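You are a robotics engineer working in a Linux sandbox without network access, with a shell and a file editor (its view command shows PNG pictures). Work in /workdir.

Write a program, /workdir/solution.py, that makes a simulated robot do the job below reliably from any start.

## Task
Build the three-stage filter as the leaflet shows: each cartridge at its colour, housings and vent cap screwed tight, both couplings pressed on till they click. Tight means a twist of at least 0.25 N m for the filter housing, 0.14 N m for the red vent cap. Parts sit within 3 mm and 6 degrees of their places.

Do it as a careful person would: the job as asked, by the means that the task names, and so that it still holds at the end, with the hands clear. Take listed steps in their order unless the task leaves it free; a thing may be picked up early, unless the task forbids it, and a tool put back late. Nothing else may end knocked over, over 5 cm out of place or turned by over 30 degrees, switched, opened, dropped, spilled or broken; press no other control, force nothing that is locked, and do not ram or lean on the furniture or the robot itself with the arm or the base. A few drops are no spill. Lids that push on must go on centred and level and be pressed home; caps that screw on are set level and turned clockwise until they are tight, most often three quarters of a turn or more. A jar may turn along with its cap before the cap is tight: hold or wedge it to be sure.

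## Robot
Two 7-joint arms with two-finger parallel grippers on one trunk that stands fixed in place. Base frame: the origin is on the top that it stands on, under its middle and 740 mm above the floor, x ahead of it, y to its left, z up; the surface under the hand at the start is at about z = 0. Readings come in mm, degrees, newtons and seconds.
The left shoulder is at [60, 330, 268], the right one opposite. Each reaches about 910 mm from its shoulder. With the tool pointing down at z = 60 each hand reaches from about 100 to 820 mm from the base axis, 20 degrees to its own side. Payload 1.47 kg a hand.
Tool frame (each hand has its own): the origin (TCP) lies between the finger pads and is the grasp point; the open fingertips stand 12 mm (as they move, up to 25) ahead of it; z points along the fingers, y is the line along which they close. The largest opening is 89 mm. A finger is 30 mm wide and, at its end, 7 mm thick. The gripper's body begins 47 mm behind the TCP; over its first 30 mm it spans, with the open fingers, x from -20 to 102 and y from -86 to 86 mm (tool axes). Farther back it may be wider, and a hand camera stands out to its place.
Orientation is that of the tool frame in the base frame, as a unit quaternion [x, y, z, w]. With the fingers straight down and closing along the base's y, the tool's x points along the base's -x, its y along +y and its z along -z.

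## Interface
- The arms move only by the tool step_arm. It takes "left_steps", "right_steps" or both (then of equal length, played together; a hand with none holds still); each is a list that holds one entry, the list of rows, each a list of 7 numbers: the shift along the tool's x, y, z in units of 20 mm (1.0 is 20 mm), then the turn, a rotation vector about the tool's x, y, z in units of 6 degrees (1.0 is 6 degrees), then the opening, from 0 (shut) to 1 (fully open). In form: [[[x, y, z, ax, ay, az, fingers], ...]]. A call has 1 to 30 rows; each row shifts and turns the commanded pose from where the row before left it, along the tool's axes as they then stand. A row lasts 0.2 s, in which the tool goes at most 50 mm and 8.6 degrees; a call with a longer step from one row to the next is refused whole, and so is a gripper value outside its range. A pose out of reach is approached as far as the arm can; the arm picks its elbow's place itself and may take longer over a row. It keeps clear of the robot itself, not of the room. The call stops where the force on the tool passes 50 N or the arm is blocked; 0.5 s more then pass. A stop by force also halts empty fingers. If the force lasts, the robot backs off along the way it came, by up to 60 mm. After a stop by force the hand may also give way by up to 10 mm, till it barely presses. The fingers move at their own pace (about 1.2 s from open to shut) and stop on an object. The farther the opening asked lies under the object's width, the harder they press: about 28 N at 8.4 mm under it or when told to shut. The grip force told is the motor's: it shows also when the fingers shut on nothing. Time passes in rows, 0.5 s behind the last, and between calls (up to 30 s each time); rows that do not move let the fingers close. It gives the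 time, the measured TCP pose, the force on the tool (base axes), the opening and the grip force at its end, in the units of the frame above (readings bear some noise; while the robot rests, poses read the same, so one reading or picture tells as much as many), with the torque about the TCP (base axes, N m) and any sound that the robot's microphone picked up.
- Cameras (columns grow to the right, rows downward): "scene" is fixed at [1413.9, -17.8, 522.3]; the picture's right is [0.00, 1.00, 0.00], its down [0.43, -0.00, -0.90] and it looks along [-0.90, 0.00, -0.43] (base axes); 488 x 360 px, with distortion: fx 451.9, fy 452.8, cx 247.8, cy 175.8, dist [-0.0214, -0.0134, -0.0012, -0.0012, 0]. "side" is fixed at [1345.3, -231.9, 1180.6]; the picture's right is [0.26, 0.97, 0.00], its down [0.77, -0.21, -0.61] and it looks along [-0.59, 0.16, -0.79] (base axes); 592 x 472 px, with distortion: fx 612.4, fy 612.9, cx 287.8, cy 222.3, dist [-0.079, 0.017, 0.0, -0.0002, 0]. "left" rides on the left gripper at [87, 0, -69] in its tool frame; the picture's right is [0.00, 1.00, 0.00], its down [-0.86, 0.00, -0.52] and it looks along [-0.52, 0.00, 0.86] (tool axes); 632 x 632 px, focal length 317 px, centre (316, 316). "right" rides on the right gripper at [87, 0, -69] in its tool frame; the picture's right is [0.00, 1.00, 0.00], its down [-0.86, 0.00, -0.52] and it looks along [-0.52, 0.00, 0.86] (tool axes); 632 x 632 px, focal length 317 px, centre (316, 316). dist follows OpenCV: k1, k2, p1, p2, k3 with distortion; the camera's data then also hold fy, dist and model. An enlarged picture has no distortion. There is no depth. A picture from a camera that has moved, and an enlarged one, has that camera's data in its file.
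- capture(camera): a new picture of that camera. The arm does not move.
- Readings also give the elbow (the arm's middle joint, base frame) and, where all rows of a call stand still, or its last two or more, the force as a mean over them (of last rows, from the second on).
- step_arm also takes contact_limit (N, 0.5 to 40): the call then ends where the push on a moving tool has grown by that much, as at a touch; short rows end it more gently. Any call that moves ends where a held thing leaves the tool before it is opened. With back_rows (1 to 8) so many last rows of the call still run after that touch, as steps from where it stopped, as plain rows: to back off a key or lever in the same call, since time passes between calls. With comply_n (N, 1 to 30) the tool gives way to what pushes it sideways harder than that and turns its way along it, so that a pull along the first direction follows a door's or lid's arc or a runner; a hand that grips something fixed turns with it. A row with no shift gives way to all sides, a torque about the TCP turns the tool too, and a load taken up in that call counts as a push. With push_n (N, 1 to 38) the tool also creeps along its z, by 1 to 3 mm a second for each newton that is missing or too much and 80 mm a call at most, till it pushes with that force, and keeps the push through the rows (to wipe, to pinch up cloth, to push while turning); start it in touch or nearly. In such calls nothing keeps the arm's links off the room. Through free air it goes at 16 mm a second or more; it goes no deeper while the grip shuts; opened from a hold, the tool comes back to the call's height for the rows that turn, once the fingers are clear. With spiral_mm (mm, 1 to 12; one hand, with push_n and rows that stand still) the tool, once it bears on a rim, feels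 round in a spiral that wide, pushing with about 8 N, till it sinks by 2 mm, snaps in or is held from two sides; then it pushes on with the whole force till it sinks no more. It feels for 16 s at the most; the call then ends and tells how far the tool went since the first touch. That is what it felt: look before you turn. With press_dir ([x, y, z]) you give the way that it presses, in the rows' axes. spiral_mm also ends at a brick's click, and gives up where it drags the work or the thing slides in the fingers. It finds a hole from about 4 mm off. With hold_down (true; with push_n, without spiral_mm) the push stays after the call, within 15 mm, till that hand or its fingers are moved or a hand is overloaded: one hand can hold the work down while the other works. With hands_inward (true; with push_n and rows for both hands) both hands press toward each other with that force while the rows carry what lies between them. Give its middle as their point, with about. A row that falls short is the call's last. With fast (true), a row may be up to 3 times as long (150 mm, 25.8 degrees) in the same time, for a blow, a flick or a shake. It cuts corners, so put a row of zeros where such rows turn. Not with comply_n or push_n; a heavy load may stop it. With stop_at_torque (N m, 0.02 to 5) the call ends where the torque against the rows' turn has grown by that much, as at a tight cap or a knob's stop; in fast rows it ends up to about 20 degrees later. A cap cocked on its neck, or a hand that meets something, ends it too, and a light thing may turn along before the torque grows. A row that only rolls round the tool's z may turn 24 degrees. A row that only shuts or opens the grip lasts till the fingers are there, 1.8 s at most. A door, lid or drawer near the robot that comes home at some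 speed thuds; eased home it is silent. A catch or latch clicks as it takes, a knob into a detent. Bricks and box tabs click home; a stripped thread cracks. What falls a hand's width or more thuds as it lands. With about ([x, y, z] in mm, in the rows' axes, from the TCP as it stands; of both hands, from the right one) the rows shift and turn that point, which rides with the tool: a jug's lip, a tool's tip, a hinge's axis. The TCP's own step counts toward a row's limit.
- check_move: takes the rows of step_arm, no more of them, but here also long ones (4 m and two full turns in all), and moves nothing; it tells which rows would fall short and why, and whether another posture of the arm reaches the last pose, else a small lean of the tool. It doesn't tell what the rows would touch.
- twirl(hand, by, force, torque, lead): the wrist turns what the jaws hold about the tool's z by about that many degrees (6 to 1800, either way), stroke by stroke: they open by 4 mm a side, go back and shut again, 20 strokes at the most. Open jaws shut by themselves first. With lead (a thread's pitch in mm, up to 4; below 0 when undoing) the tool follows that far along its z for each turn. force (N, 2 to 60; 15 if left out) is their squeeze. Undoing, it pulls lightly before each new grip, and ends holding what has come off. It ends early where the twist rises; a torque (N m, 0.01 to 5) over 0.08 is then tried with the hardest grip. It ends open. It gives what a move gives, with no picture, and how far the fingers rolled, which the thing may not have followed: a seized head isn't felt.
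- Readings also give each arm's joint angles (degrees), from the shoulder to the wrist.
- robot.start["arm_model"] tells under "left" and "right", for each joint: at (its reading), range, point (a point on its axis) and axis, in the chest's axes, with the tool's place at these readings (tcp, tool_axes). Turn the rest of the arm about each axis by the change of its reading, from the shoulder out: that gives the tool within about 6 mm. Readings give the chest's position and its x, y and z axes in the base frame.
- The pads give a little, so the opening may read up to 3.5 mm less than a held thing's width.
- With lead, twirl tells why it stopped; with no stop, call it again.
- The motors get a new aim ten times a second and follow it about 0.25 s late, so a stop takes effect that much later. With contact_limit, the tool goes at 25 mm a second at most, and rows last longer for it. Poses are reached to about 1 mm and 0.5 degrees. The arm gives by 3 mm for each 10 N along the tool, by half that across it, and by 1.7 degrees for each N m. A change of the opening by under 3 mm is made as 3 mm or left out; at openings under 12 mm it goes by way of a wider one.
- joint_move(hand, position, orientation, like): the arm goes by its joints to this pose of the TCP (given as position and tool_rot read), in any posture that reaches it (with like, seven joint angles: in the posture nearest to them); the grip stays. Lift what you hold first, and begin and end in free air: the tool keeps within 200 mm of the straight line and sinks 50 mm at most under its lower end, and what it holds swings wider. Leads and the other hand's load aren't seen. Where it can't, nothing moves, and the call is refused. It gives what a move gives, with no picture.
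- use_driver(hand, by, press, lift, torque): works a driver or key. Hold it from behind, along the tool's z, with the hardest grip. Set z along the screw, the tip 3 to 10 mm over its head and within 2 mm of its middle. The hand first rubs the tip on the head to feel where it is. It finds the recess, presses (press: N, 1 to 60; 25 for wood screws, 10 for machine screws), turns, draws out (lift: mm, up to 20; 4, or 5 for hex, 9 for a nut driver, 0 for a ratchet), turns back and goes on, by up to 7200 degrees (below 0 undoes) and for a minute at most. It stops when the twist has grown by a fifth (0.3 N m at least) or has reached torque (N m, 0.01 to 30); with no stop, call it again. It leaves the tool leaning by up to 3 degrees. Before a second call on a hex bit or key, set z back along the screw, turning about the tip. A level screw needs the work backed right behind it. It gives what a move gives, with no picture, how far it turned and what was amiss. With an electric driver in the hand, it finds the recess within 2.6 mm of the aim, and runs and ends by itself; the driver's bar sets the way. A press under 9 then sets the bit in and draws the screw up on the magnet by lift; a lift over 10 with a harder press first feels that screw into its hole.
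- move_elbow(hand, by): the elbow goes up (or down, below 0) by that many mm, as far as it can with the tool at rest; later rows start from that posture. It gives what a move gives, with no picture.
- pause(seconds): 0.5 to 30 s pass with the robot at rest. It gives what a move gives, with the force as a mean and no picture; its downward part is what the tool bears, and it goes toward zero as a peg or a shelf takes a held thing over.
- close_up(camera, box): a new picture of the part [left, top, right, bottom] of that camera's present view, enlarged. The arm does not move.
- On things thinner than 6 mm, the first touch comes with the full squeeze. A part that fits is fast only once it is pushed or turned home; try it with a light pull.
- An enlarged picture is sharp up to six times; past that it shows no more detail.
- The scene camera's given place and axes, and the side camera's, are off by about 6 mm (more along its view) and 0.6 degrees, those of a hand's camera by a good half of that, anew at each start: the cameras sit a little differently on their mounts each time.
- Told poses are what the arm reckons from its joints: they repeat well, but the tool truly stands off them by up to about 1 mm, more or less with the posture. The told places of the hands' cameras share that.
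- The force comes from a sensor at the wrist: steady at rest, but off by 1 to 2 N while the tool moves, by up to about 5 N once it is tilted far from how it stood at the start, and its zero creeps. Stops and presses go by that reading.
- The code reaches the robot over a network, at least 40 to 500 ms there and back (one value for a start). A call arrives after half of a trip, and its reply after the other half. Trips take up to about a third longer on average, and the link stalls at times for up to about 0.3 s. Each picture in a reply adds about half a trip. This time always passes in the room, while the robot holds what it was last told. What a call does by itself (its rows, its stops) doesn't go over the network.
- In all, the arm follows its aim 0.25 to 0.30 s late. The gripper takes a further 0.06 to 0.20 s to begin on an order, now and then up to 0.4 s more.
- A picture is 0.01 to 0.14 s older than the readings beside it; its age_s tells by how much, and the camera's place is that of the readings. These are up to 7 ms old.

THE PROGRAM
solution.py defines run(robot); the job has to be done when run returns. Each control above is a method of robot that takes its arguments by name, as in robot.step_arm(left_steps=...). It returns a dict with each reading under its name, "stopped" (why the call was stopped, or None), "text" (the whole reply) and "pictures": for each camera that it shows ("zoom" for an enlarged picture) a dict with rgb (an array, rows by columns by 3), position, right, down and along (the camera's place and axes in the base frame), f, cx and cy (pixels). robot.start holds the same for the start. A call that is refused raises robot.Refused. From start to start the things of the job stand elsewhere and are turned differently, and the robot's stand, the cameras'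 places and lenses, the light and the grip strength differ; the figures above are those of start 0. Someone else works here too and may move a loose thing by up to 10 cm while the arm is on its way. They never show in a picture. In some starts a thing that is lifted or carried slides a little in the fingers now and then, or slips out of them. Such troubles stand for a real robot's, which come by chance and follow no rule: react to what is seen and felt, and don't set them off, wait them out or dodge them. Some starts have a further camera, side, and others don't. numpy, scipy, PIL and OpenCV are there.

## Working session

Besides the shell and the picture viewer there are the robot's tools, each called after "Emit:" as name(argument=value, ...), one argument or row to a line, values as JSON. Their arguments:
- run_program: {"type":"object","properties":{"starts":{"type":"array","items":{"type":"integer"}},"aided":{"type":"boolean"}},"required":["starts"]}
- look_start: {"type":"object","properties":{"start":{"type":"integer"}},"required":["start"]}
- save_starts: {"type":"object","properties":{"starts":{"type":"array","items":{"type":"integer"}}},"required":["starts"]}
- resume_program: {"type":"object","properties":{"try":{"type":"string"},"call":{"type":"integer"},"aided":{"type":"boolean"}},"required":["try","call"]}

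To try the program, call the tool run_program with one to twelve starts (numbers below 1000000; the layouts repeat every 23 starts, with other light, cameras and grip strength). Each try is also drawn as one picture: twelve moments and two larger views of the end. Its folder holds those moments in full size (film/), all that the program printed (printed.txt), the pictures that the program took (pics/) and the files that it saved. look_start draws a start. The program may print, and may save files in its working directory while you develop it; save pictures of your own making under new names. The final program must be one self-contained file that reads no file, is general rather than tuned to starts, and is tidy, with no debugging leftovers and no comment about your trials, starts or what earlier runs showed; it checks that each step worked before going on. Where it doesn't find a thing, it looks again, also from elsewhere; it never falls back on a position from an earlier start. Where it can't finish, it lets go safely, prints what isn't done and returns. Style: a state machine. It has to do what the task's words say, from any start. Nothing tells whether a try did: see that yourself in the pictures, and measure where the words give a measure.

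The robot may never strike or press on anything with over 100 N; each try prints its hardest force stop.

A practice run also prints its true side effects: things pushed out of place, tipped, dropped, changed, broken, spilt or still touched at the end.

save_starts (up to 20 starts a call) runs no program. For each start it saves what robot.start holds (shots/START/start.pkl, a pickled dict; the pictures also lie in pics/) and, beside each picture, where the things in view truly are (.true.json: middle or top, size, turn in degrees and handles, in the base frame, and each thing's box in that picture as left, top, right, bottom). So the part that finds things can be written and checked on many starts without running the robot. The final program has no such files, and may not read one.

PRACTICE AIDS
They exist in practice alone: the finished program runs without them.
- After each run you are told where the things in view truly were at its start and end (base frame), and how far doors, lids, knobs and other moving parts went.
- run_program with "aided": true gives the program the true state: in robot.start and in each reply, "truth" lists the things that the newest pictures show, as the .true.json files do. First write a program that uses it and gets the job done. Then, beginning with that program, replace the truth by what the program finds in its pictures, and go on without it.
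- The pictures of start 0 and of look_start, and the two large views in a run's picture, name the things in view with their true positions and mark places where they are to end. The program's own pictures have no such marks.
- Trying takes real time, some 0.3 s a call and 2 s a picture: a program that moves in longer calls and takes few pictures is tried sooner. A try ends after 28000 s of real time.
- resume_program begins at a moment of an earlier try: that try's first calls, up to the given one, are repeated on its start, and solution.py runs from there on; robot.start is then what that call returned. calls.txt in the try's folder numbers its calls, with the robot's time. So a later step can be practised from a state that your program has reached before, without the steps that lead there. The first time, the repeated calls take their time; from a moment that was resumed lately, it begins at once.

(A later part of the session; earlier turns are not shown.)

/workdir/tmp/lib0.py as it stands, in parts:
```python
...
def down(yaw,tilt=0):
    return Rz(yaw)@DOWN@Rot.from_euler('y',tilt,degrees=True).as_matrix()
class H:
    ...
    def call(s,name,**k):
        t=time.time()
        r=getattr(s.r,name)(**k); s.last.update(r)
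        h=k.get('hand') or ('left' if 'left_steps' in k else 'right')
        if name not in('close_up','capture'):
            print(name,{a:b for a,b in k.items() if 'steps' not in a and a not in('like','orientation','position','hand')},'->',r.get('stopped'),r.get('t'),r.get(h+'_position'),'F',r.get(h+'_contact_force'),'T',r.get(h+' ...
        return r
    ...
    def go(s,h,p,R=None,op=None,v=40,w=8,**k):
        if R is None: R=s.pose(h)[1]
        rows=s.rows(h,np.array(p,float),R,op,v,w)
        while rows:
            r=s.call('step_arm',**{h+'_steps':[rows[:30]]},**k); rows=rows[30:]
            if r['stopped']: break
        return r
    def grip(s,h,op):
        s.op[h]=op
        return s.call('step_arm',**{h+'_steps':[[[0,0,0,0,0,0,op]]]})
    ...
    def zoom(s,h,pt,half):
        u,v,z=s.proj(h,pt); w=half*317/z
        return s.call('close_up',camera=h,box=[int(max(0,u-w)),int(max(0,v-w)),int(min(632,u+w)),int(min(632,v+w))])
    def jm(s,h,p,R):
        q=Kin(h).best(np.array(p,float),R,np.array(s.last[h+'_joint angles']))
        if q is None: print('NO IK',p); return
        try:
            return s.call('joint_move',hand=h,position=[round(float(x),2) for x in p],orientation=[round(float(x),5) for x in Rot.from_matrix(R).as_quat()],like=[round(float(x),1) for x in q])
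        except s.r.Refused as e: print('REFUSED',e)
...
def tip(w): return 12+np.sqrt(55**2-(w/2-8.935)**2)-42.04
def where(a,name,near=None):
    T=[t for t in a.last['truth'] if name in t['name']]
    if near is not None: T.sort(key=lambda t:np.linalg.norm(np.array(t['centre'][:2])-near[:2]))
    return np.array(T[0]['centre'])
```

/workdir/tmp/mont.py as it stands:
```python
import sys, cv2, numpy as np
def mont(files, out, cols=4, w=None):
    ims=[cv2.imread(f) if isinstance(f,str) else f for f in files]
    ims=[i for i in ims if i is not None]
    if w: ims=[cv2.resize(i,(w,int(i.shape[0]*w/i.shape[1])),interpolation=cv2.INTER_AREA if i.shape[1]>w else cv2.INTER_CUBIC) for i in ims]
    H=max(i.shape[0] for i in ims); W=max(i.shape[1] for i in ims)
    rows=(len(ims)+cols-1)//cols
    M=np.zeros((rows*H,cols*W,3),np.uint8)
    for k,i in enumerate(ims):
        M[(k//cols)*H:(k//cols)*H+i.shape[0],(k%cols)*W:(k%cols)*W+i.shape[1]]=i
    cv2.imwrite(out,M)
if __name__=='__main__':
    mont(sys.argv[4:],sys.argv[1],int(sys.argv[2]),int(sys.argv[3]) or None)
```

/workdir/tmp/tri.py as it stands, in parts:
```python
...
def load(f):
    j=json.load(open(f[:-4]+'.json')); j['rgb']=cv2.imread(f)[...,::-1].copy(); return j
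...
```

View /workdir/tmp/m2.png

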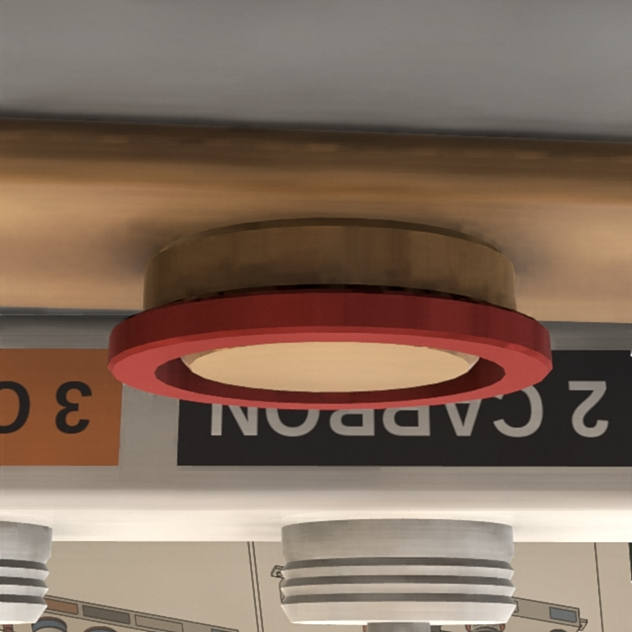

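```bash
cd /workdir; ls; ls tmp runs; cat tmp/lib0.py; cat tmp/kin.py; cat tmp/show.sh; sed -n '/^def run/,$p' solution.py
```

```text
pics
runs
shots
solution.py
src
start0
tmp
runs:
003_start0
004_start0
005_start0
006_start0
007_start0
008_start0
009_start0
010_start0

tmp:
ba.py
ba0.json
ba2.py
c1.png
cols.py
kin.py
kin_test.py
lib0.py
m1.png
m2.png
mont.py
show.sh
tri.py
truth.py
import numpy as np, time, cv2
from scipy.spatial.transform import Rotation as Rot
def Rz(a): return Rot.from_euler('z',a,degrees=True).as_matrix()
DOWN=np.diag([-1.,1,-1])
def down(yaw,tilt=0):
    return Rz(yaw)@DOWN@Rot.from_euler('y',tilt,degrees=True).as_matrix()
class H:
    def __init__(s,robot):
        s.r=robot; s.last=dict(robot.start); s.op={'left':1.,'right':1.}
    def pose(s,h):
        return np.array(s.last[h+'_position']),Rot.from_quat(s.last[h+'_tool_rot']).as_matrix()
    def call(s,name,**k):
        t=time.time()
        r=getattr(s.r,name)(**k); s.last.update(r)
        h=k.get('hand') or ('left' if 'left_steps' in k else 'right')
        if name not in('close_up','capture'):
            print(name,{a:b for a,b in k.items() if 'steps' not in a and a not in('like','orientation','position','hand')},'->',r.get('stopped'),r.get('t'),r.get(h+'_position'),'F',r.get(h+'_contact_force'),'T',r.get(h+'_torque'),'op',r.get(h+'_opening'),r.get(h+'_gripper_force'),'J7',r.get(h+'_joint angles')[6],'|',[l for l in r['text'].split('\n') if not l.startswith(('left_','right_','chest','t:','right joints','left joints'))])
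        return r
    def rows(s,h,p,R,op=None,v=40,w=8):
        p0,R0=s.pose(h)
        if op is not None: s.op[h]=op
        rv=Rot.from_matrix(R0.T@R).as_rotvec()
        n=max(1,int(np.ceil(max(np.linalg.norm(p-p0)/v,np.degrees(np.linalg.norm(rv))/w))))
        rows=[];Rc=R0
        for i in range(n):
            rows.append([float(x) for x in list(Rc.T@(p-p0)/n/20)+list(np.degrees(rv)/n/6)+[s.op[h]]])
            Rc=Rc@Rot.from_rotvec(rv/n).as_matrix()
        return rows
    def go(s,h,p,R=None,op=None,v=40,w=8,**k):
        if R is None: R=s.pose(h)[1]
        rows=s.rows(h,np.array(p,float),R,op,v,w)
        while rows:
            r=s.call('step_arm',**{h+'_steps':[rows[:30]]},**k); rows=rows[30:]
            if r['stopped']: break
        return r
    def grip(s,h,op):
        s.op[h]=op
        return s.call('step_arm',**{h+'_steps':[[[0,0,0,0,0,0,op]]]})
    def lookat(s,h,pt,R,d):
        al=R@np.array([-0.5177,0,0.8555]); c=np.array(pt)-al*d
        return s.go(h,c-R@np.array([87,0,-69.]),R)
    def proj(s,h,pt):
        p,R=s.pose(h); c=p+R@np.array([87,0,-69.]); q=R.T@(np.array(pt)-c)
        x,y,z=q[1],q@[-.8555,0,-.5177],q@[-.5177,0,.8555]
        return 316+317*x/z,316+317*y/z,z
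    def zoom(s,h,pt,half):
        u,v,z=s.proj(h,pt); w=half*317/z
        return s.call('close_up',camera=h,box=[int(max(0,u-w)),int(max(0,v-w)),int(min(632,u+w)),int(min(632,v+w))])
    def jm(s,h,p,R):
        q=Kin(h).best(np.array(p,float),R,np.array(s.last[h+'_joint angles']))
        if q is None: print('NO IK',p); return
        try:
            return s.call('joint_move',hand=h,position=[round(float(x),2) for x in p],orientation=[round(float(x),5) for x in Rot.from_matrix(R).as_quat()],like=[round(float(x),1) for x in q])
        except s.r.Refused as e: print('REFUSED',e)
    def jlook(s,h,pt,R,d):
        al=R@np.array([-0.5177,0,0.8555]); c=np.array(pt)-al*d
        return s.jm(h,c-R@np.array([87,0,-69.]),R)

    def still(s,h,n,**k):
        return s.call('step_arm',**{h+'_steps':[[[0,0,0,0,0,0,s.op[h]]]*n]},**k)
    def truth(s,*names):
        for t in s.last.get('truth',[]):
            if any(n in t['name'] for n in names): print('   TRUE',t['name'],t['centre'],t['yaw'],t['tilt'],t['foot_top_z'])
def tip(w): return 12+np.sqrt(55**2-(w/2-8.935)**2)-42.04
def where(a,name,near=None):
    T=[t for t in a.last['truth'] if name in t['name']]
    if near is not None: T.sort(key=lambda t:np.linalg.norm(np.array(t['centre'][:2])-near[:2]))
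    return np.array(T[0]['centre'])
import numpy as np
from scipy.spatial.transform import Rotation as Rot
def rot_z(a):
    a=np.asarray(a,float);c,s=np.cos(a),np.sin(a);M=np.zeros(a.shape+(3,3))
    M[...,0,0]=c;M[...,0,1]=-s;M[...,1,0]=s;M[...,1,1]=c;M[...,2,2]=1;return M
def rot_y(a):
    a=np.asarray(a,float);c,s=np.cos(a),np.sin(a);M=np.zeros(a.shape+(3,3))
    M[...,0,0]=c;M[...,0,2]=s;M[...,2,0]=-s;M[...,2,2]=c;M[...,1,1]=1;return M
def unit(v): return v/np.linalg.norm(v,axis=-1,keepdims=True)
UP=np.array([52.5,0,293.]);FORE=np.array([-77.5,0,342.5]);HAND=np.array([-76.,0,246.8]);FLIP=np.diag([-1.,-1,1])
LO=np.array([-175,-116,-175,-3,-175,-95,-175.]);HI=np.array([175,118,175,181,175,178,175.])
class Kin:
    def __init__(s,hand):
        k=-1 if hand=='left' else 1
        s.S=np.array([60,-330.*k,268]);s.sign=np.array([k,1,k,1,k,1,k])
    def fk(s,q):
        a=np.radians(np.asarray(q,float)*s.sign)
        R3=rot_z(a[...,0])@rot_y(a[...,1])@rot_z(a[...,2]);R4=R3@rot_y(a[...,3])
        R6=R4@rot_z(a[...,4])@rot_y(a[...,5])
        E=s.S+R3@UP;W=E+R4@FORE
        return W+R6@HAND,R6@rot_z(a[...,6])@FLIP,E,W
    def ik(s,p,R,q7=None):
        a7=np.radians(np.arange(-174,175,1.) if q7 is None else q7)
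        R6=R@FLIP@rot_z(-a7);D=p-R6@HAND-s.S;d=np.linalg.norm(D,axis=1)
        lu,lf=np.linalg.norm(UP),np.linalg.norm(FORE)
        c=(d*d-lu*lu-lf*lf)/(2*lu*lf);ok=abs(c)<1
        a7,R6,D,d,c=a7[ok],R6[ok],D[ok],d[ok],c[ok]
        a4=np.arccos(c)+np.arctan2(UP[0],UP[2])-np.arctan2(FORE[0],FORE[2])
        D4=rot_y(-a4)@UP+FORE
        D6=np.einsum('nji,nj->ni',R6,D)
        s5=-D6[:,1]/D4[:,0];ok=abs(s5)<1
        a7,R6,a4,D4,D6,s5=a7[ok],R6[ok],a4[ok],D4[ok],D6[ok],s5[ok]
        out=[]
        for a5 in(np.arcsin(s5),np.pi-np.arcsin(s5)):
            a6=np.arctan2(D4[:,0]*np.cos(a5),D4[:,2])-np.arctan2(D6[:,0],D6[:,2])
            R3=R6@rot_y(-a6)@rot_z(-a5)@rot_y(-a4)
            for k in(1,-1):
                a2=k*np.arccos(np.clip(R3[:,2,2],-1,1))
                out.append(np.stack([np.arctan2(k*R3[:,1,2],k*R3[:,0,2]),a2,np.arctan2(k*R3[:,2,1],-k*R3[:,2,0]),a4,a5,a6,a7],1))
        q=np.degrees(np.concatenate(out))*s.sign
        mid=(LO+HI)/2;q=(q-mid+180)%360-180+mid
        return q[((q>LO+2)&(q<HI-2)).all(1)]
    def best(s,p,R,near=None):
        q=s.ik(p,R)
        if not len(q): return None
        _,_,E,W=s.fk(q)
        m=np.minimum(q-LO,HI-q)
        cost=-E[:,2]/100+(np.maximum(0,25-m)**2).sum(1)/300+(abs(q[:,2])+abs(q[:,4]))/100
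        if near is not None: cost+=np.linalg.norm(q-near,axis=1)/200
        return q[cost.argmin()]
if __name__=='__main__':
    import time
    np.set_printoptions(precision=1,suppress=True,linewidth=160)
    for h,q in(('right',[152.9, -97.8, -37.4, 99.7, -90.5, 143.1, -170.3]),('left',[49.6, -56.4, -30.1, 121.2, -26.2, 109.0, -157.3])):
        K=Kin(h);p,R,E,W=K.fk(q);t=time.time();Q=K.ik(p,R);print(time.time()-t,p,E,len(Q))
        P,RR,_,_=K.fk(Q);print(abs(P-p).max(),abs(RR-R).max(),K.best(p,R))
#!/bin/bash
# usage: show.sh [cols] [width] [pattern]
cd /workdir; d=$(ls -d runs/* | tail -1); date; echo $d
python3 tmp/mont.py tmp/m1.png ${1:-6} ${2:-320} $(ls $d/pics/*${3:-zoom}.png)
def run(robot):
    a=H(robot); h='right'
    a.jm('left',[250,450,400],down(100))
    R=down(90,-35)
    a.jm(h,[500,-250,250],down(90))
    a.jm(h,[514.7,-150,50],R); a.zoom(h,[514.7,-66,15],42)
    a.jm(h,[500,-200,150],down(90))
    R=down(180)
    for c,b,w,z in(((599.4,-75),589,50,18.5),((514.7,-66),499,50,15),((430,-57),409,40,17)):
        a.grip(h,72/89)
        a.jm(h,[*c,130],R); a.zoom(h,[*c,20],50); a.truth('ring')
        a.go(h,[*c,z+tip(58)],R,v=15); a.grip(h,w/89); a.zoom(h,[*c,20],50)
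        for i in range(5):
            a.call('step_arm',right_steps=[[[0,0,-.1,0,0,0,a.op[h]]]]); a.zoom(h,[*c,20],50); print(where(a,'ring',c),where(a,'board'))
        a.go(h,[*c,z+tip(58)],R,v=3)
        a.grip(h,72/89)
        a.go(h,[*c,130],R,v=15)
```

View /workdir/tmp/m1.png

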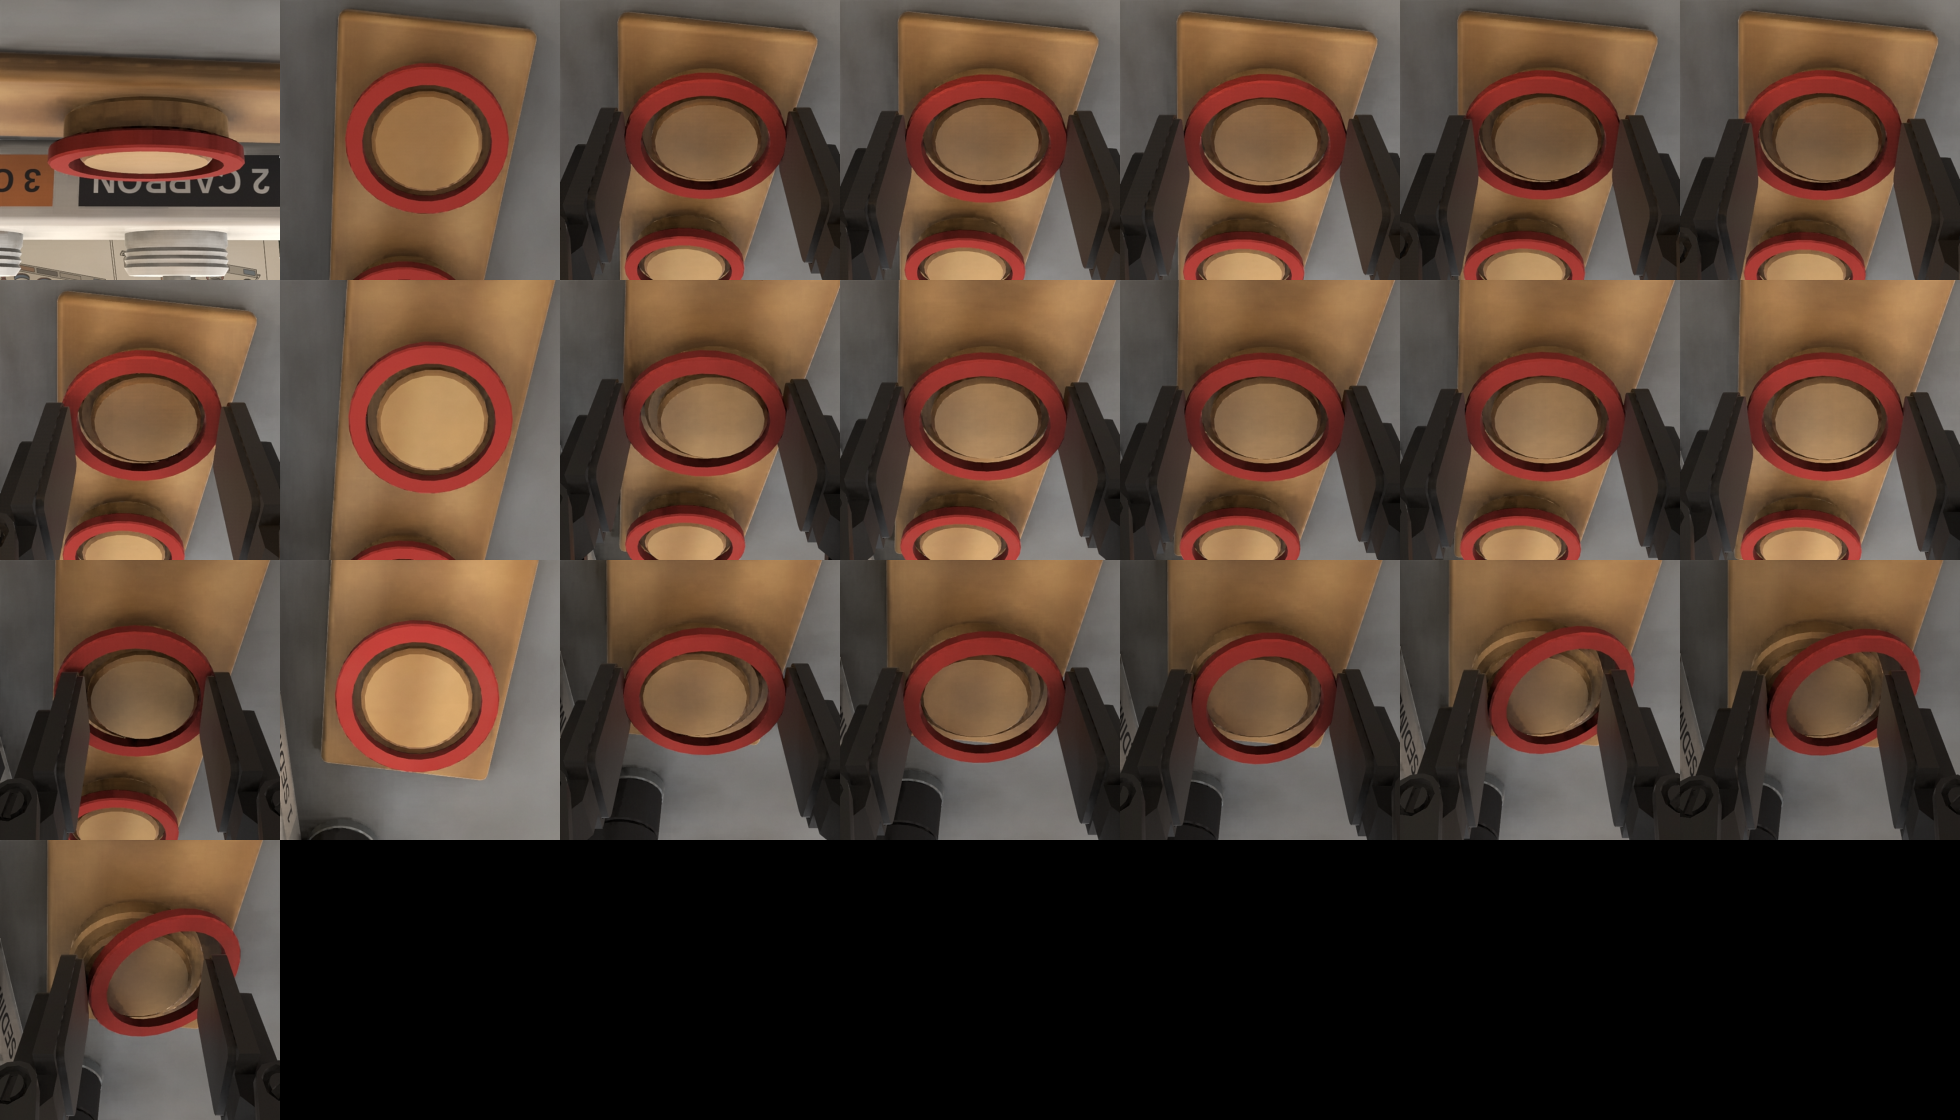

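View /workdir/start0/pics/000_side.png

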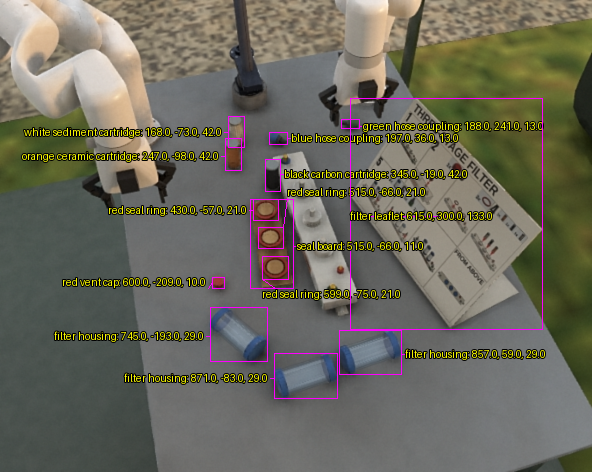

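```bash
cd /workdir; cut -c1-230 runs/010_start0/printed.txt; ls runs/010_start0/pics | head -80; python3 - <<'E'
import json,glob
f=glob.glob('/workdir/shots/0/pics/*side*.true.json')[0]
for t in json.load(open(f)) if isinstance(json.load(open(f)),list) else json.load(open(f)).values(): print(t)
E
```

```text
joint_move {} -> None 2.9 [249.8, 450.2, 400.3] F [0.0, -0.2, -0.1] T [0.04, 0.0, -0.01] op 88.8 0.1 J7 -112.4 | []
joint_move {} -> None 8.8 [500.4, -250.0, 249.9] F [0.2, -0.2, 0.0] T [0.02, 0.03, 0.0] op 88.8 0.1 J7 100.5 | []
joint_move {} -> None 11.0 [514.9, -149.7, 49.5] F [-0.2, -0.2, -0.2] T [0.03, -0.02, -0.02] op 88.8 0.1 J7 53.0 | []
joint_move {} -> None 13.6 [499.7, -199.8, 150.0] F [0.3, 0.3, -0.1] T [-0.03, 0.05, -0.01] op 88.8 0.0 J7 106.0 | []
step_arm {} -> None 15.1 [499.8, -199.8, 150.1] F [0.3, 0.0, -0.1] T [0.0, 0.05, -0.01] op 72.0 0.1 J7 105.9 | []
joint_move {} -> None 17.7 [599.8, -74.8, 130.2] F [0.0, -0.1, 0.3] T [0.02, 0.0, 0.01] op 72.0 0.1 J7 26.0 | []
   TRUE red seal ring [430.0, -57.0, 21.0] -6.0 0 [18.0, 23.0]
   TRUE red seal ring [515.0, -66.0, 21.0] -6.0 0 [18.0, 23.0]
   TRUE red seal ring [599.0, -75.0, 21.0] -6.0 0 [18.0, 23.0]
step_arm {} -> None 20.4 [598.8, -75.0, 38.9] F [-0.1, -0.2, 0.2] T [0.02, -0.01, 0.0] op 72.0 0.0 J7 25.3 | []
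step_arm {} -> None 22.5 [599.2, -75.0, 39.6] F [-0.2, 0.1, 0.4] T [-0.02, -0.03, 0.01] op 58.0 24.2 J7 25.4 | []
step_arm {} -> None 24.0 [599.3, -75.2, 42.0] F [-0.1, -0.3, -0.1] T [0.04, -0.02, 0.0] op 55.9 17.2 J7 25.4 | []
[599. -75.  22.] [515. -66.  11.]
step_arm {} -> None 26.0 [599.5, -74.9, 44.2] F [-0.1, -0.5, -0.1] T [0.08, -0.01, 0.0] op 57.1 16.7 J7 25.4 | []
[599. -75.  22.] [515. -66.  11.]
step_arm {} -> stopped in row 1 (right hand): the held thing left the tool; the commanded pose is now the measured one 27.6 [599.5, -75.1, 45.9] F [0.0, 0.0, 0.3] T [0.01, -0.01, 0.0] op 49.6 0.1 J7 25.4 | ['stopped in row 1 (righ
[599. -74.  21.] [515. -66.  11.]
step_arm {} -> None 29.0 [599.4, -75.3, 47.9] F [0.1, -0.1, -0.1] T [0.01, 0.01, -0.01] op 49.6 0.1 J7 25.4 | []
[599. -74.  21.] [515. -66.  11.]
step_arm {} -> None 30.4 [599.4, -75.0, 49.8] F [-0.1, -0.3, 0.0] T [0.04, -0.01, 0.0] op 49.6 0.0 J7 25.4 | []
[599. -74.  21.] [515. -66.  11.]
step_arm {} -> None 32.4 [600.1, -75.4, 45.3] F [-2.3, -1.5, 8.1] T [-0.15, 0.13, -0.02] op 50.4 2.3 J7 25.8 | []
step_arm {} -> None 34.3 [600.0, -75.3, 45.3] F [0.2, 0.0, 0.2] T [-0.01, 0.02, 0.0] op 71.5 0.0 J7 26.1 | []
step_arm {} -> None 36.3 [598.6, -74.8, 123.8] F [0.2, -0.4, -0.2] T [0.05, 0.04, 0.01] op 71.5 0.0 J7 25.5 | []
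step_arm {} -> None 37.3 [598.9, -74.8, 123.7] F [0.2, -0.5, -0.1] T [0.06, 0.04, 0.01] op 71.5 0.1 J7 25.5 | []
joint_move {} -> None 38.8 [514.3, -66.4, 129.9] F [0.1, -0.3, 0.5] T [0.02, 0.02, 0.0] op 71.5 0.0 J7 30.5 | []
   TRUE red seal ring [431.0, -57.0, 21.0] -7.0 0 [18.0, 23.0]
   TRUE red seal ring [515.0, -68.0, 21.0] -7.0 0 [18.0, 23.0]
   TRUE red seal ring [599.0, -79.0, 21.0] -9.0 0 [18.0, 23.0]
step_arm {} -> None 41.5 [515.6, -65.7, 35.9] F [0.2, -0.3, 0.4] T [0.04, 0.02, 0.0] op 71.5 0.1 J7 30.2 | []
step_arm {} -> None 43.5 [515.6, -65.7, 36.3] F [0.1, -0.4, 0.5] T [0.05, 0.03, 0.01] op 57.6 21.8 J7 30.2 | []
step_arm {} -> None 45.0 [515.5, -65.6, 38.3] F [0.4, -0.3, -0.1] T [0.03, 0.05, -0.01] op 55.9 16.3 J7 30.2 | []
[515. -66.  22.] [515. -66.  11.]
step_arm {} -> None 46.5 [515.5, -65.5, 40.4] F [0.2, -0.1, -0.2] T [0.0, 0.03, 0.0] op 54.0 7.2 J7 30.2 | []
[515. -66.  22.] [515. -66.  11.]
step_arm {} -> None 48.0 [515.6, -65.7, 42.1] F [0.3, -0.1, 0.3] T [0.0, 0.04, 0.0] op 54.4 8.4 J7 30.2 | []
[515. -66.  22.] [515. -66.  11.]
step_arm {} -> None 49.5 [515.6, -65.8, 44.2] F [0.2, -0.2, 0.1] T [0.02, 0.03, 0.0] op 55.2 11.2 J7 30.2 | []
[515. -65.  22.] [515. -66.  11.]
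step_arm {} -> stopped in row 1 (right hand): the held thing left the tool; the commanded pose is now the measured one 51.2 [516.0, -65.7, 47.0] F [0.1, -0.7, 0.4] T [0.08, 0.0, -0.02] op 40.8 0.1 J7 30.2 | ['stopped in row 1 (rig
[516. -63.  20.] [515. -65.  11.]
step_arm {} -> None 53.3 [516.6, -64.9, 44.7] F [-3.0, -2.4, 14.6] T [0.11, 0.16, 0.03] op 51.1 4.2 J7 30.0 | []
step_arm {} -> None 55.2 [516.6, -64.9, 44.3] F [0.1, 0.0, 0.3] T [-0.01, 0.01, -0.01] op 71.5 0.0 J7 29.9 | []
step_arm {} -> None 57.2 [513.7, -66.7, 122.0] F [0.0, -0.3, 0.4] T [0.03, -0.01, 0.0] op 71.5 0.0 J7 30.8 | []
step_arm {} -> None 58.3 [513.6, -66.8, 121.8] F [-0.1, -0.2, 0.2] T [0.01, -0.01, 0.0] op 71.5 0.0 J7 30.8 | []
joint_move {} -> None 59.7 [429.3, -56.6, 129.9] F [0.5, -0.1, 0.2] T [0.01, 0.07, 0.0] op 71.5 0.1 J7 37.2 | []
   TRUE red seal ring [432.0, -53.0, 21.0] -7.0 0 [18.0, 23.0]
   TRUE red seal ring [517.0, -61.0, 21.0] -11.0 0 [18.0, 23.0]
   TRUE red seal ring [600.0, -76.0, 21.0] -9.0 0 [18.0, 23.0]
step_arm {} -> None 62.4 [430.4, -56.8, 37.8] F [0.3, 0.0, 0.1] T [-0.01, 0.05, 0.0] op 71.5 0.1 J7 37.4 | []
step_arm {} -> None 64.0 [430.3, -56.8, 38.1] F [0.1, 0.1, 0.8] T [-0.04, 0.04, 0.01] op 57.6 28.0 J7 37.4 | []
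step_arm {} -> None 65.5 [430.1, -56.8, 40.6] F [0.4, 0.1, -0.2] T [-0.03, 0.07, -0.01] op 54.8 28.6 J7 37.3 | []
[431. -57.  22.] [516. -65.  11.]
step_arm {} -> None 67.1 [430.1, -56.9, 42.3] F [0.0, -0.2, -0.2] T [0.03, 0.01, -0.01] op 51.6 26.3 J7 37.3 | []
[431. -57.  23.] [516. -65.  11.]
step_arm {} -> None 68.5 [430.4, -56.8, 44.4] F [-2.1, -0.3, 5.8] T [-0.02, 0.02, -0.04] op 48.0 21.8 J7 37.3 | []
[431. -64.  19.] [516. -65.  11.]
step_arm {} -> stopped in row 1 (right hand): the held thing left the tool; the commanded pose is now the measured one 69.6 [431.1, -56.6, 45.6] F [-0.6, -0.1, 3.2] T [0.09, 0.02, 0.01] op 40.0 0.4 J7 36.6 | ['stopped in row 1 (ri
[430. -65.  19.] [516. -65.  11.]
step_arm {} -> None 71.0 [430.8, -56.4, 47.6] F [0.0, -0.2, 0.3] T [0.01, 0.0, 0.0] op 39.6 0.1 J7 36.8 | []
[430. -65.  19.] [516. -65.  11.]
step_arm {} -> None 73.8 [432.1, -54.2, 42.8] F [-0.2, 0.4, 8.7] T [0.27, 0.04, 0.0] op 42.4 6.0 J7 36.8 | []
step_arm {} -> None 76.7 [432.3, -55.3, 46.2] F [0.2, 0.0, -0.1] T [-0.01, 0.02, 0.0] op 71.5 0.1 J7 36.9 | []
step_arm {} -> None 78.7 [428.0, -57.7, 122.0] F [-0.1, -0.1, 0.2] T [0.0, 0.0, 0.0] op 71.5 0.0 J7 37.5 | []
000_left.json
000_left.png
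000_right.json
000_right.png
000_scene.json
000_scene.png
000_side.json
000_side.png
005_zoom.json
005_zoom.png
010_zoom.json
010_zoom.png
014_zoom.json
014_zoom.png
016_zoom.json
016_zoom.png
019_zoom.json
019_zoom.png
021_zoom.json
021_zoom.png
023_zoom.json
023_zoom.png
025_zoom.json
025_zoom.png
033_zoom.json
033_zoom.png
036_zoom.json
036_zoom.png
039_zoom.json
039_zoom.png
041_zoom.json
041_zoom.png
043_zoom.json
043_zoom.png
045_zoom.json
045_zoom.png
048_zoom.json
048_zoom.png
055_zoom.json
055_zoom.png
059_zoom.json
059_zoom.png
061_zoom.json
061_zoom.png
063_zoom.json
063_zoom.png
066_zoom.json
066_zoom.png
068_zoom.json
068_zoom.png
070_zoom.json
070_zoom.png
0.0
[{'name': 'red seal ring', 'centre': [430.0, -57.0, 21.0], 'size': [58.0, 58.0, 5.0], 'yaw': -6.0, 'tilt': 0, 'foot_top_z': [18.0, 23.0], 'box': [253, 199, 278, 220]}, {'name': 'white sediment cartridge', 'centre': [168.0, -73.0, 42.0], 'size': [35.0, 35.0, 84.0], 'yaw': 154.0, 'tilt': 0, 'foot_top_z': [0.0, 84.0], 'box': [228, 116, 244, 147]}, {'name': 'red seal ring', 'centre': [515.0, -66.0, 21.0], 'size': [58.0, 58.0, 5.0], 'yaw': -6.0, 'tilt': 0, 'foot_top_z': [18.0, 23.0], 'box': [258, 227, 283, 248]}, {'name': 'black carbon cartridge', 'centre': [345.0, -19.0, 42.0], 'size': [35.0, 35.0, 84.0], 'yaw': 165.0, 'tilt': 0, 'foot_top_z': [0.0, 84.0], 'box': [265, 159, 280, 191]}, {'name': 'red seal ring', 'centre': [599.0, -75.0, 21.0], 'size': [58.0, 58.0, 5.0], 'yaw': -6.0, 'tilt': 0, 'foot_top_z': [18.0, 23.0], 'box': [262, 256, 288, 279]}, {'name': 'orange ceramic cartridge', 'centre': [247.0, -98.0, 42.0], 'size': [35.0, 35.0, 84.0], 'yaw': -162.0, 'tilt': 0, 'foot_top_z': [0.0, 84.0], 'box': [225, 138, 241, 170]}, {'name': 'filter housing', 'centre': [857.0, 59.0, 29.0], 'size': [57.0, 57.0, 114.0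], 'yaw': -76.0, 'tilt': 90, 'foot_top_z': [0.0, 57.0], 'box': [339, 330, 401, 374]}, {'name': 'filter housing', 'centre': [871.0, -83.0, 29.0], 'size': [57.0, 57.0, 114.0], 'yaw': -77.0, 'tilt': 90, 'foot_top_z': [0.0, 57.0], 'box': [274, 353, 337, 398]}, {'name': 'filter housing', 'centre': [745.0, -193.0, 29.0], 'size': [57.0, 57.0, 114.0], 'yaw': 42.0, 'tilt': 90, 'foot_top_z': [0.0, 57.0], 'box': [210, 307, 267, 361]}, {'name': 'blue hose coupling', 'centre': [197.0, 36.0, 13.0], 'size': [25.0, 25.0, 47.0], 'yaw': 46.0, 'tilt': 90, 'foot_top_z': [0.0, 25.0], 'box': [269, 132, 287, 144]}, {'name': 'green hose coupling', 'centre': [188.0, 241.0, 13.0], 'size': [25.0, 25.0, 47.0], 'yaw': -109.0, 'tilt': 90, 'foot_top_z': [0.0, 25.0], 'box': [341, 119, 359, 128]}, {'name': 'red vent cap', 'centre': [600.0, -209.0, 10.0], 'size': [25.0, 25.0, 20.0], 'yaw': -119.0, 'tilt': 0, 'foot_top_z': [0.0, 20.0], 'box': [212, 277, 224, 288]}, {'name': 'filter leaflet', 'centre': [615.0, 300.0, 133.0], 'size': [420.0, 193.0, 265.0], 'yaw': 12.0, 'tilt': 0, 'foot_top_z': [0.0, 265.0], 'box': [350, 98, 542, 329]}, {'name': 'seal board', 'centre': [515.0, -66.0, 11.0], 'size': [250.0, 70.0, 22.0], 'yaw': -6.0, 'tilt': 0, 'foot_top_z': [0.0, 22.0], 'box': [250, 199, 293, 288]}]
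```

```bash
cd /workdir; cat > tmp/mk.sh <<'E'
#!/bin/bash
# usage: mk.sh < run-part
cd /workdir; (sed '/__main__/,$d' tmp/kin.py; cat tmp/lib0.py; cat) > solution.py
E
chmod +x tmp/mk.sh; tmp/mk.sh <<'E'
def run(robot):
    a=H(robot); h='right'
    a.jm('left',[250,450,400],down(100))
    R=down(174)
    for c,w,z in(((599.4,-75),54,10),((514.7,-66),57,10),((430,-57),48,10)):
        a.grip(h,72/89)
        a.jm(h,[*c,130],R)
        a.go(h,[*c,z+tip(58)],R,v=15); a.grip(h,w/89); a.zoom(h,[*c,20],50)
        for i in range(4): a.call('pause',seconds=1)
        a.zoom(h,[*c,20],50);print(where(a,'ring',c),where(a,'board'))
        a.call('step_arm',right_steps=[[[0,0,-.1,0,0,0,a.op[h]]]*3]); a.zoom(h,[*c,26],50); print(where(a,'ring',c),where(a,'board'))
        a.call('step_arm',right_steps=[[[0,0,-.5,0,0,0,a.op[h]]]*3]); a.zoom(h,[*c,56],50); print(where(a,'ring',c),where(a,'board'))
        for i in range(3): a.call('pause',seconds=2)
        a.zoom(h,[*c,56],50);print(where(a,'ring',c),where(a,'board'))
        a.go(h,[*c,z+tip(58)+2],R,v=5,contact_limit=3)
        a.grip(h,72/89)
        a.go(h,[*c,130],R,v=15)
E
```

```text
(no output)
```

Emit:
run_program(
  starts=[0],
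  aided=true,
)

```text
start 0: the program ran to its end; ended at 104 s after 64 calls; force stops 0; side effects: none; picture: runs/011_start0/film.png
truly, at the start (base frame, mm): red seal ring middle [430.0, -57.0, 21.0], turned -6.0 degrees; white sediment cartridge middle [168.0, -73.0, 42.0], turned 154.0 degrees; red seal ring middle [515.0, -66.0, 21.0], turned -6.0 degrees; black carbon cartridge middle [345.0, -19.0, 42.0], turned 165.0 degrees; red seal ring middle [599.0, -75.0, 21.0], turned -6.0 degrees; orange ceramic cartridge middle [247.0, -98.0, 42.0], turned -162.0 degrees; filter housing middle [857.0, 59.0, 29.0], turned -76.0 degrees; filter housing middle [871.0, -83.0, 29.0], turned -77.0 degrees; filter housing middle [745.0, -193.0, 29.0], turned 42.0 degrees; blue hose coupling middle [197.0, 36.0, 13.0], turned 46.0 degrees; green hose coupling middle [188.0, 241.0, 13.0], turned -109.0 degrees; red vent cap middle [600.0, -209.0, 10.0], turned -119.0 degrees; filter leaflet middle [615.0, 300.0, 133.0], turned 12.0 degrees; seal board middle [515.0, -66.0, 11.0], turned -6.0 degrees
truly, at the end (base frame, mm): red seal ring middle [433.0, -55.0, 21.0], turned -12.0 degrees; white sediment cartridge middle [168.0, -73.0, 42.0], turned 154.0 degrees; red seal ring middle [509.0, -70.0, 19.0], turned 1.0 degrees; black carbon cartridge middle [345.0, -19.0, 42.0], turned 165.0 degrees; red seal ring middle [600.0, -73.0, 21.0], turned -8.0 degrees; orange ceramic cartridge middle [247.0, -98.0, 42.0], turned -162.0 degrees; filter housing middle [857.0, 59.0, 29.0], turned -76.0 degrees; filter housing middle [871.0, -83.0, 29.0], turned -77.0 degrees; filter housing middle [745.0, -193.0, 29.0], turned 42.0 degrees; blue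 hose coupling middle [197.0, 36.0, 13.0], turned 46.0 degrees; green hose coupling middle [188.0, 241.0, 13.0], turned -109.0 degrees; red vent cap middle [600.0, -209.0, 10.0], turned -119.0 degrees; seal board middle [516.0, -63.0, 11.0], turned -7.0 degrees; filter leaflet middle [615.0, 300.0, 133.0], turned 12.0 degrees
2 [514.1, -66.5, 129.5] F [0.1, -0.1, 0.0] T [0.01, 0.02, 0.01] op 72.0 0.0 J7 36.4 | []
joint_move {} -> None 73.6 [429.3, -57.2, 130.2] F [0.4, -0.2, 0.2] T [0.02, 0.06, 0.0] op 72.0 0.0 J7 42.8 | []
step_arm {} -> None 75.8 [430.4, -57.5, 31.1] F [0.0, 0.0, 0.4] T [-0.01, 0.0, 0.0] op 72.0 0.0 J7 43.8 | []
step_arm {} -> None 77.7 [430.5, -57.5, 31.5] F [0.0, 0.1, 1.0] T [-0.02, 0.0, 0.0] op 58.0 25.3 J7 43.8 | []
pause {'seconds': 1} -> None 79.9 [430.5, -57.4, 31.5] F [0.1, 0.3, 1.0] T [-0.02, -0.01, 0.0] op 58.0 25.0 J7 43.8 | []
pause {'seconds': 1} -> None 81.6 [430.5, -57.4, 31.5] F [0.2, 0.4, 0.9] T [-0.02, 0.02, -0.01] op 58.0 25.4 J7 43.8 | []
pause {'seconds': 1} -> None 83.4 [430.5, -57.4, 31.5] F [0.2, 0.5, 0.9] T [-0.02, 0.02, 0.0] op 58.0 25.3 J7 43.8 | []
pause {'seconds': 1} -> None 85.2 [430.5, -57.5, 31.5] F [0.2, 0.3, 0.9] T [0.0, -0.02, 0.01] op 58.0 24.8 J7 43.8 | []
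[431. -58.  21.] [516. -64.  11.]
step_arm {} -> None 87.7 [430.3, -56.8, 37.2] F [0.0, -0.2, -0.2] T [0.03, 0.01, 0.0] op 57.1 22.0 J7 43.8 | []
[431. -57.  22.] [516. -65.  11.]
step_arm {} -> stopped in row 3 (right hand): the held thing left the tool; the commanded pose is now the measured one 89.2 [430.7, -57.5, 57.3] F [0.0, -0.1, 0.2] T [0.01, -0.01, 0.0] op 45.6 0.1 J7 43.4 | ['stopped in row 3 (right hand): the held thing left the tool; the commanded pose is now the measured one']
[434. -58.  21.] [516. -65.  11.]
pause {'seconds': 2} -> None 92.6 [430.6, -57.5, 57.2] F [-0.1, -0.2, 0.2] T [0.03, -0.02, 0.0] op 48.4 0.1 J7 43.4 | []
pause {'seconds': 2} -> None 95.4 [430.6, -57.5, 57.2] F [-0.2, 0.0, 0.1] T [0.0, -0.03, 0.0] op 48.4 0.1 J7 43.4 | []
pause {'seconds': 2} -> None 98.2 [430.6, -57.5, 57.2] F [0.0, -0.1, 0.2] T [0.0, -0.01, 0.0] op 48.4 0.1 J7 43.4 | []
[434. -58.  21.] [516. -65.  11.]
step_arm {'contact_limit': 3} -> stopped in row 5 (right hand): the force on the tool changed by as much as was asked; the commanded pose now lies on the row's line, as far along as the tool got 100.4 [431.2, -56.5, 46.0] F [0.1, -0.1, 1.5] T [0.01, 0.0, 0.01] op 49.2 4.0 J7 43.6 | ["stopped in row 5 (right hand): the force on the tool changed by as much as was asked; the commanded pose now lies on the row's line, as far along as the tool got"]
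step_arm {} -> None 102.0 [430.4, -56.8, 46.0] F [-0.1, -0.1, 0.4] T [0.0, -0.01, 0.01] op 72.0 0.1 J7 43.7 | []
step_arm {} -> None 104.0 [430.2, -57.2, 129.8] F [0.0, 0.0, -0.2] T [0.0, 0.01, 0.02] op 72.0 0.0 J7 42.8 | []
```

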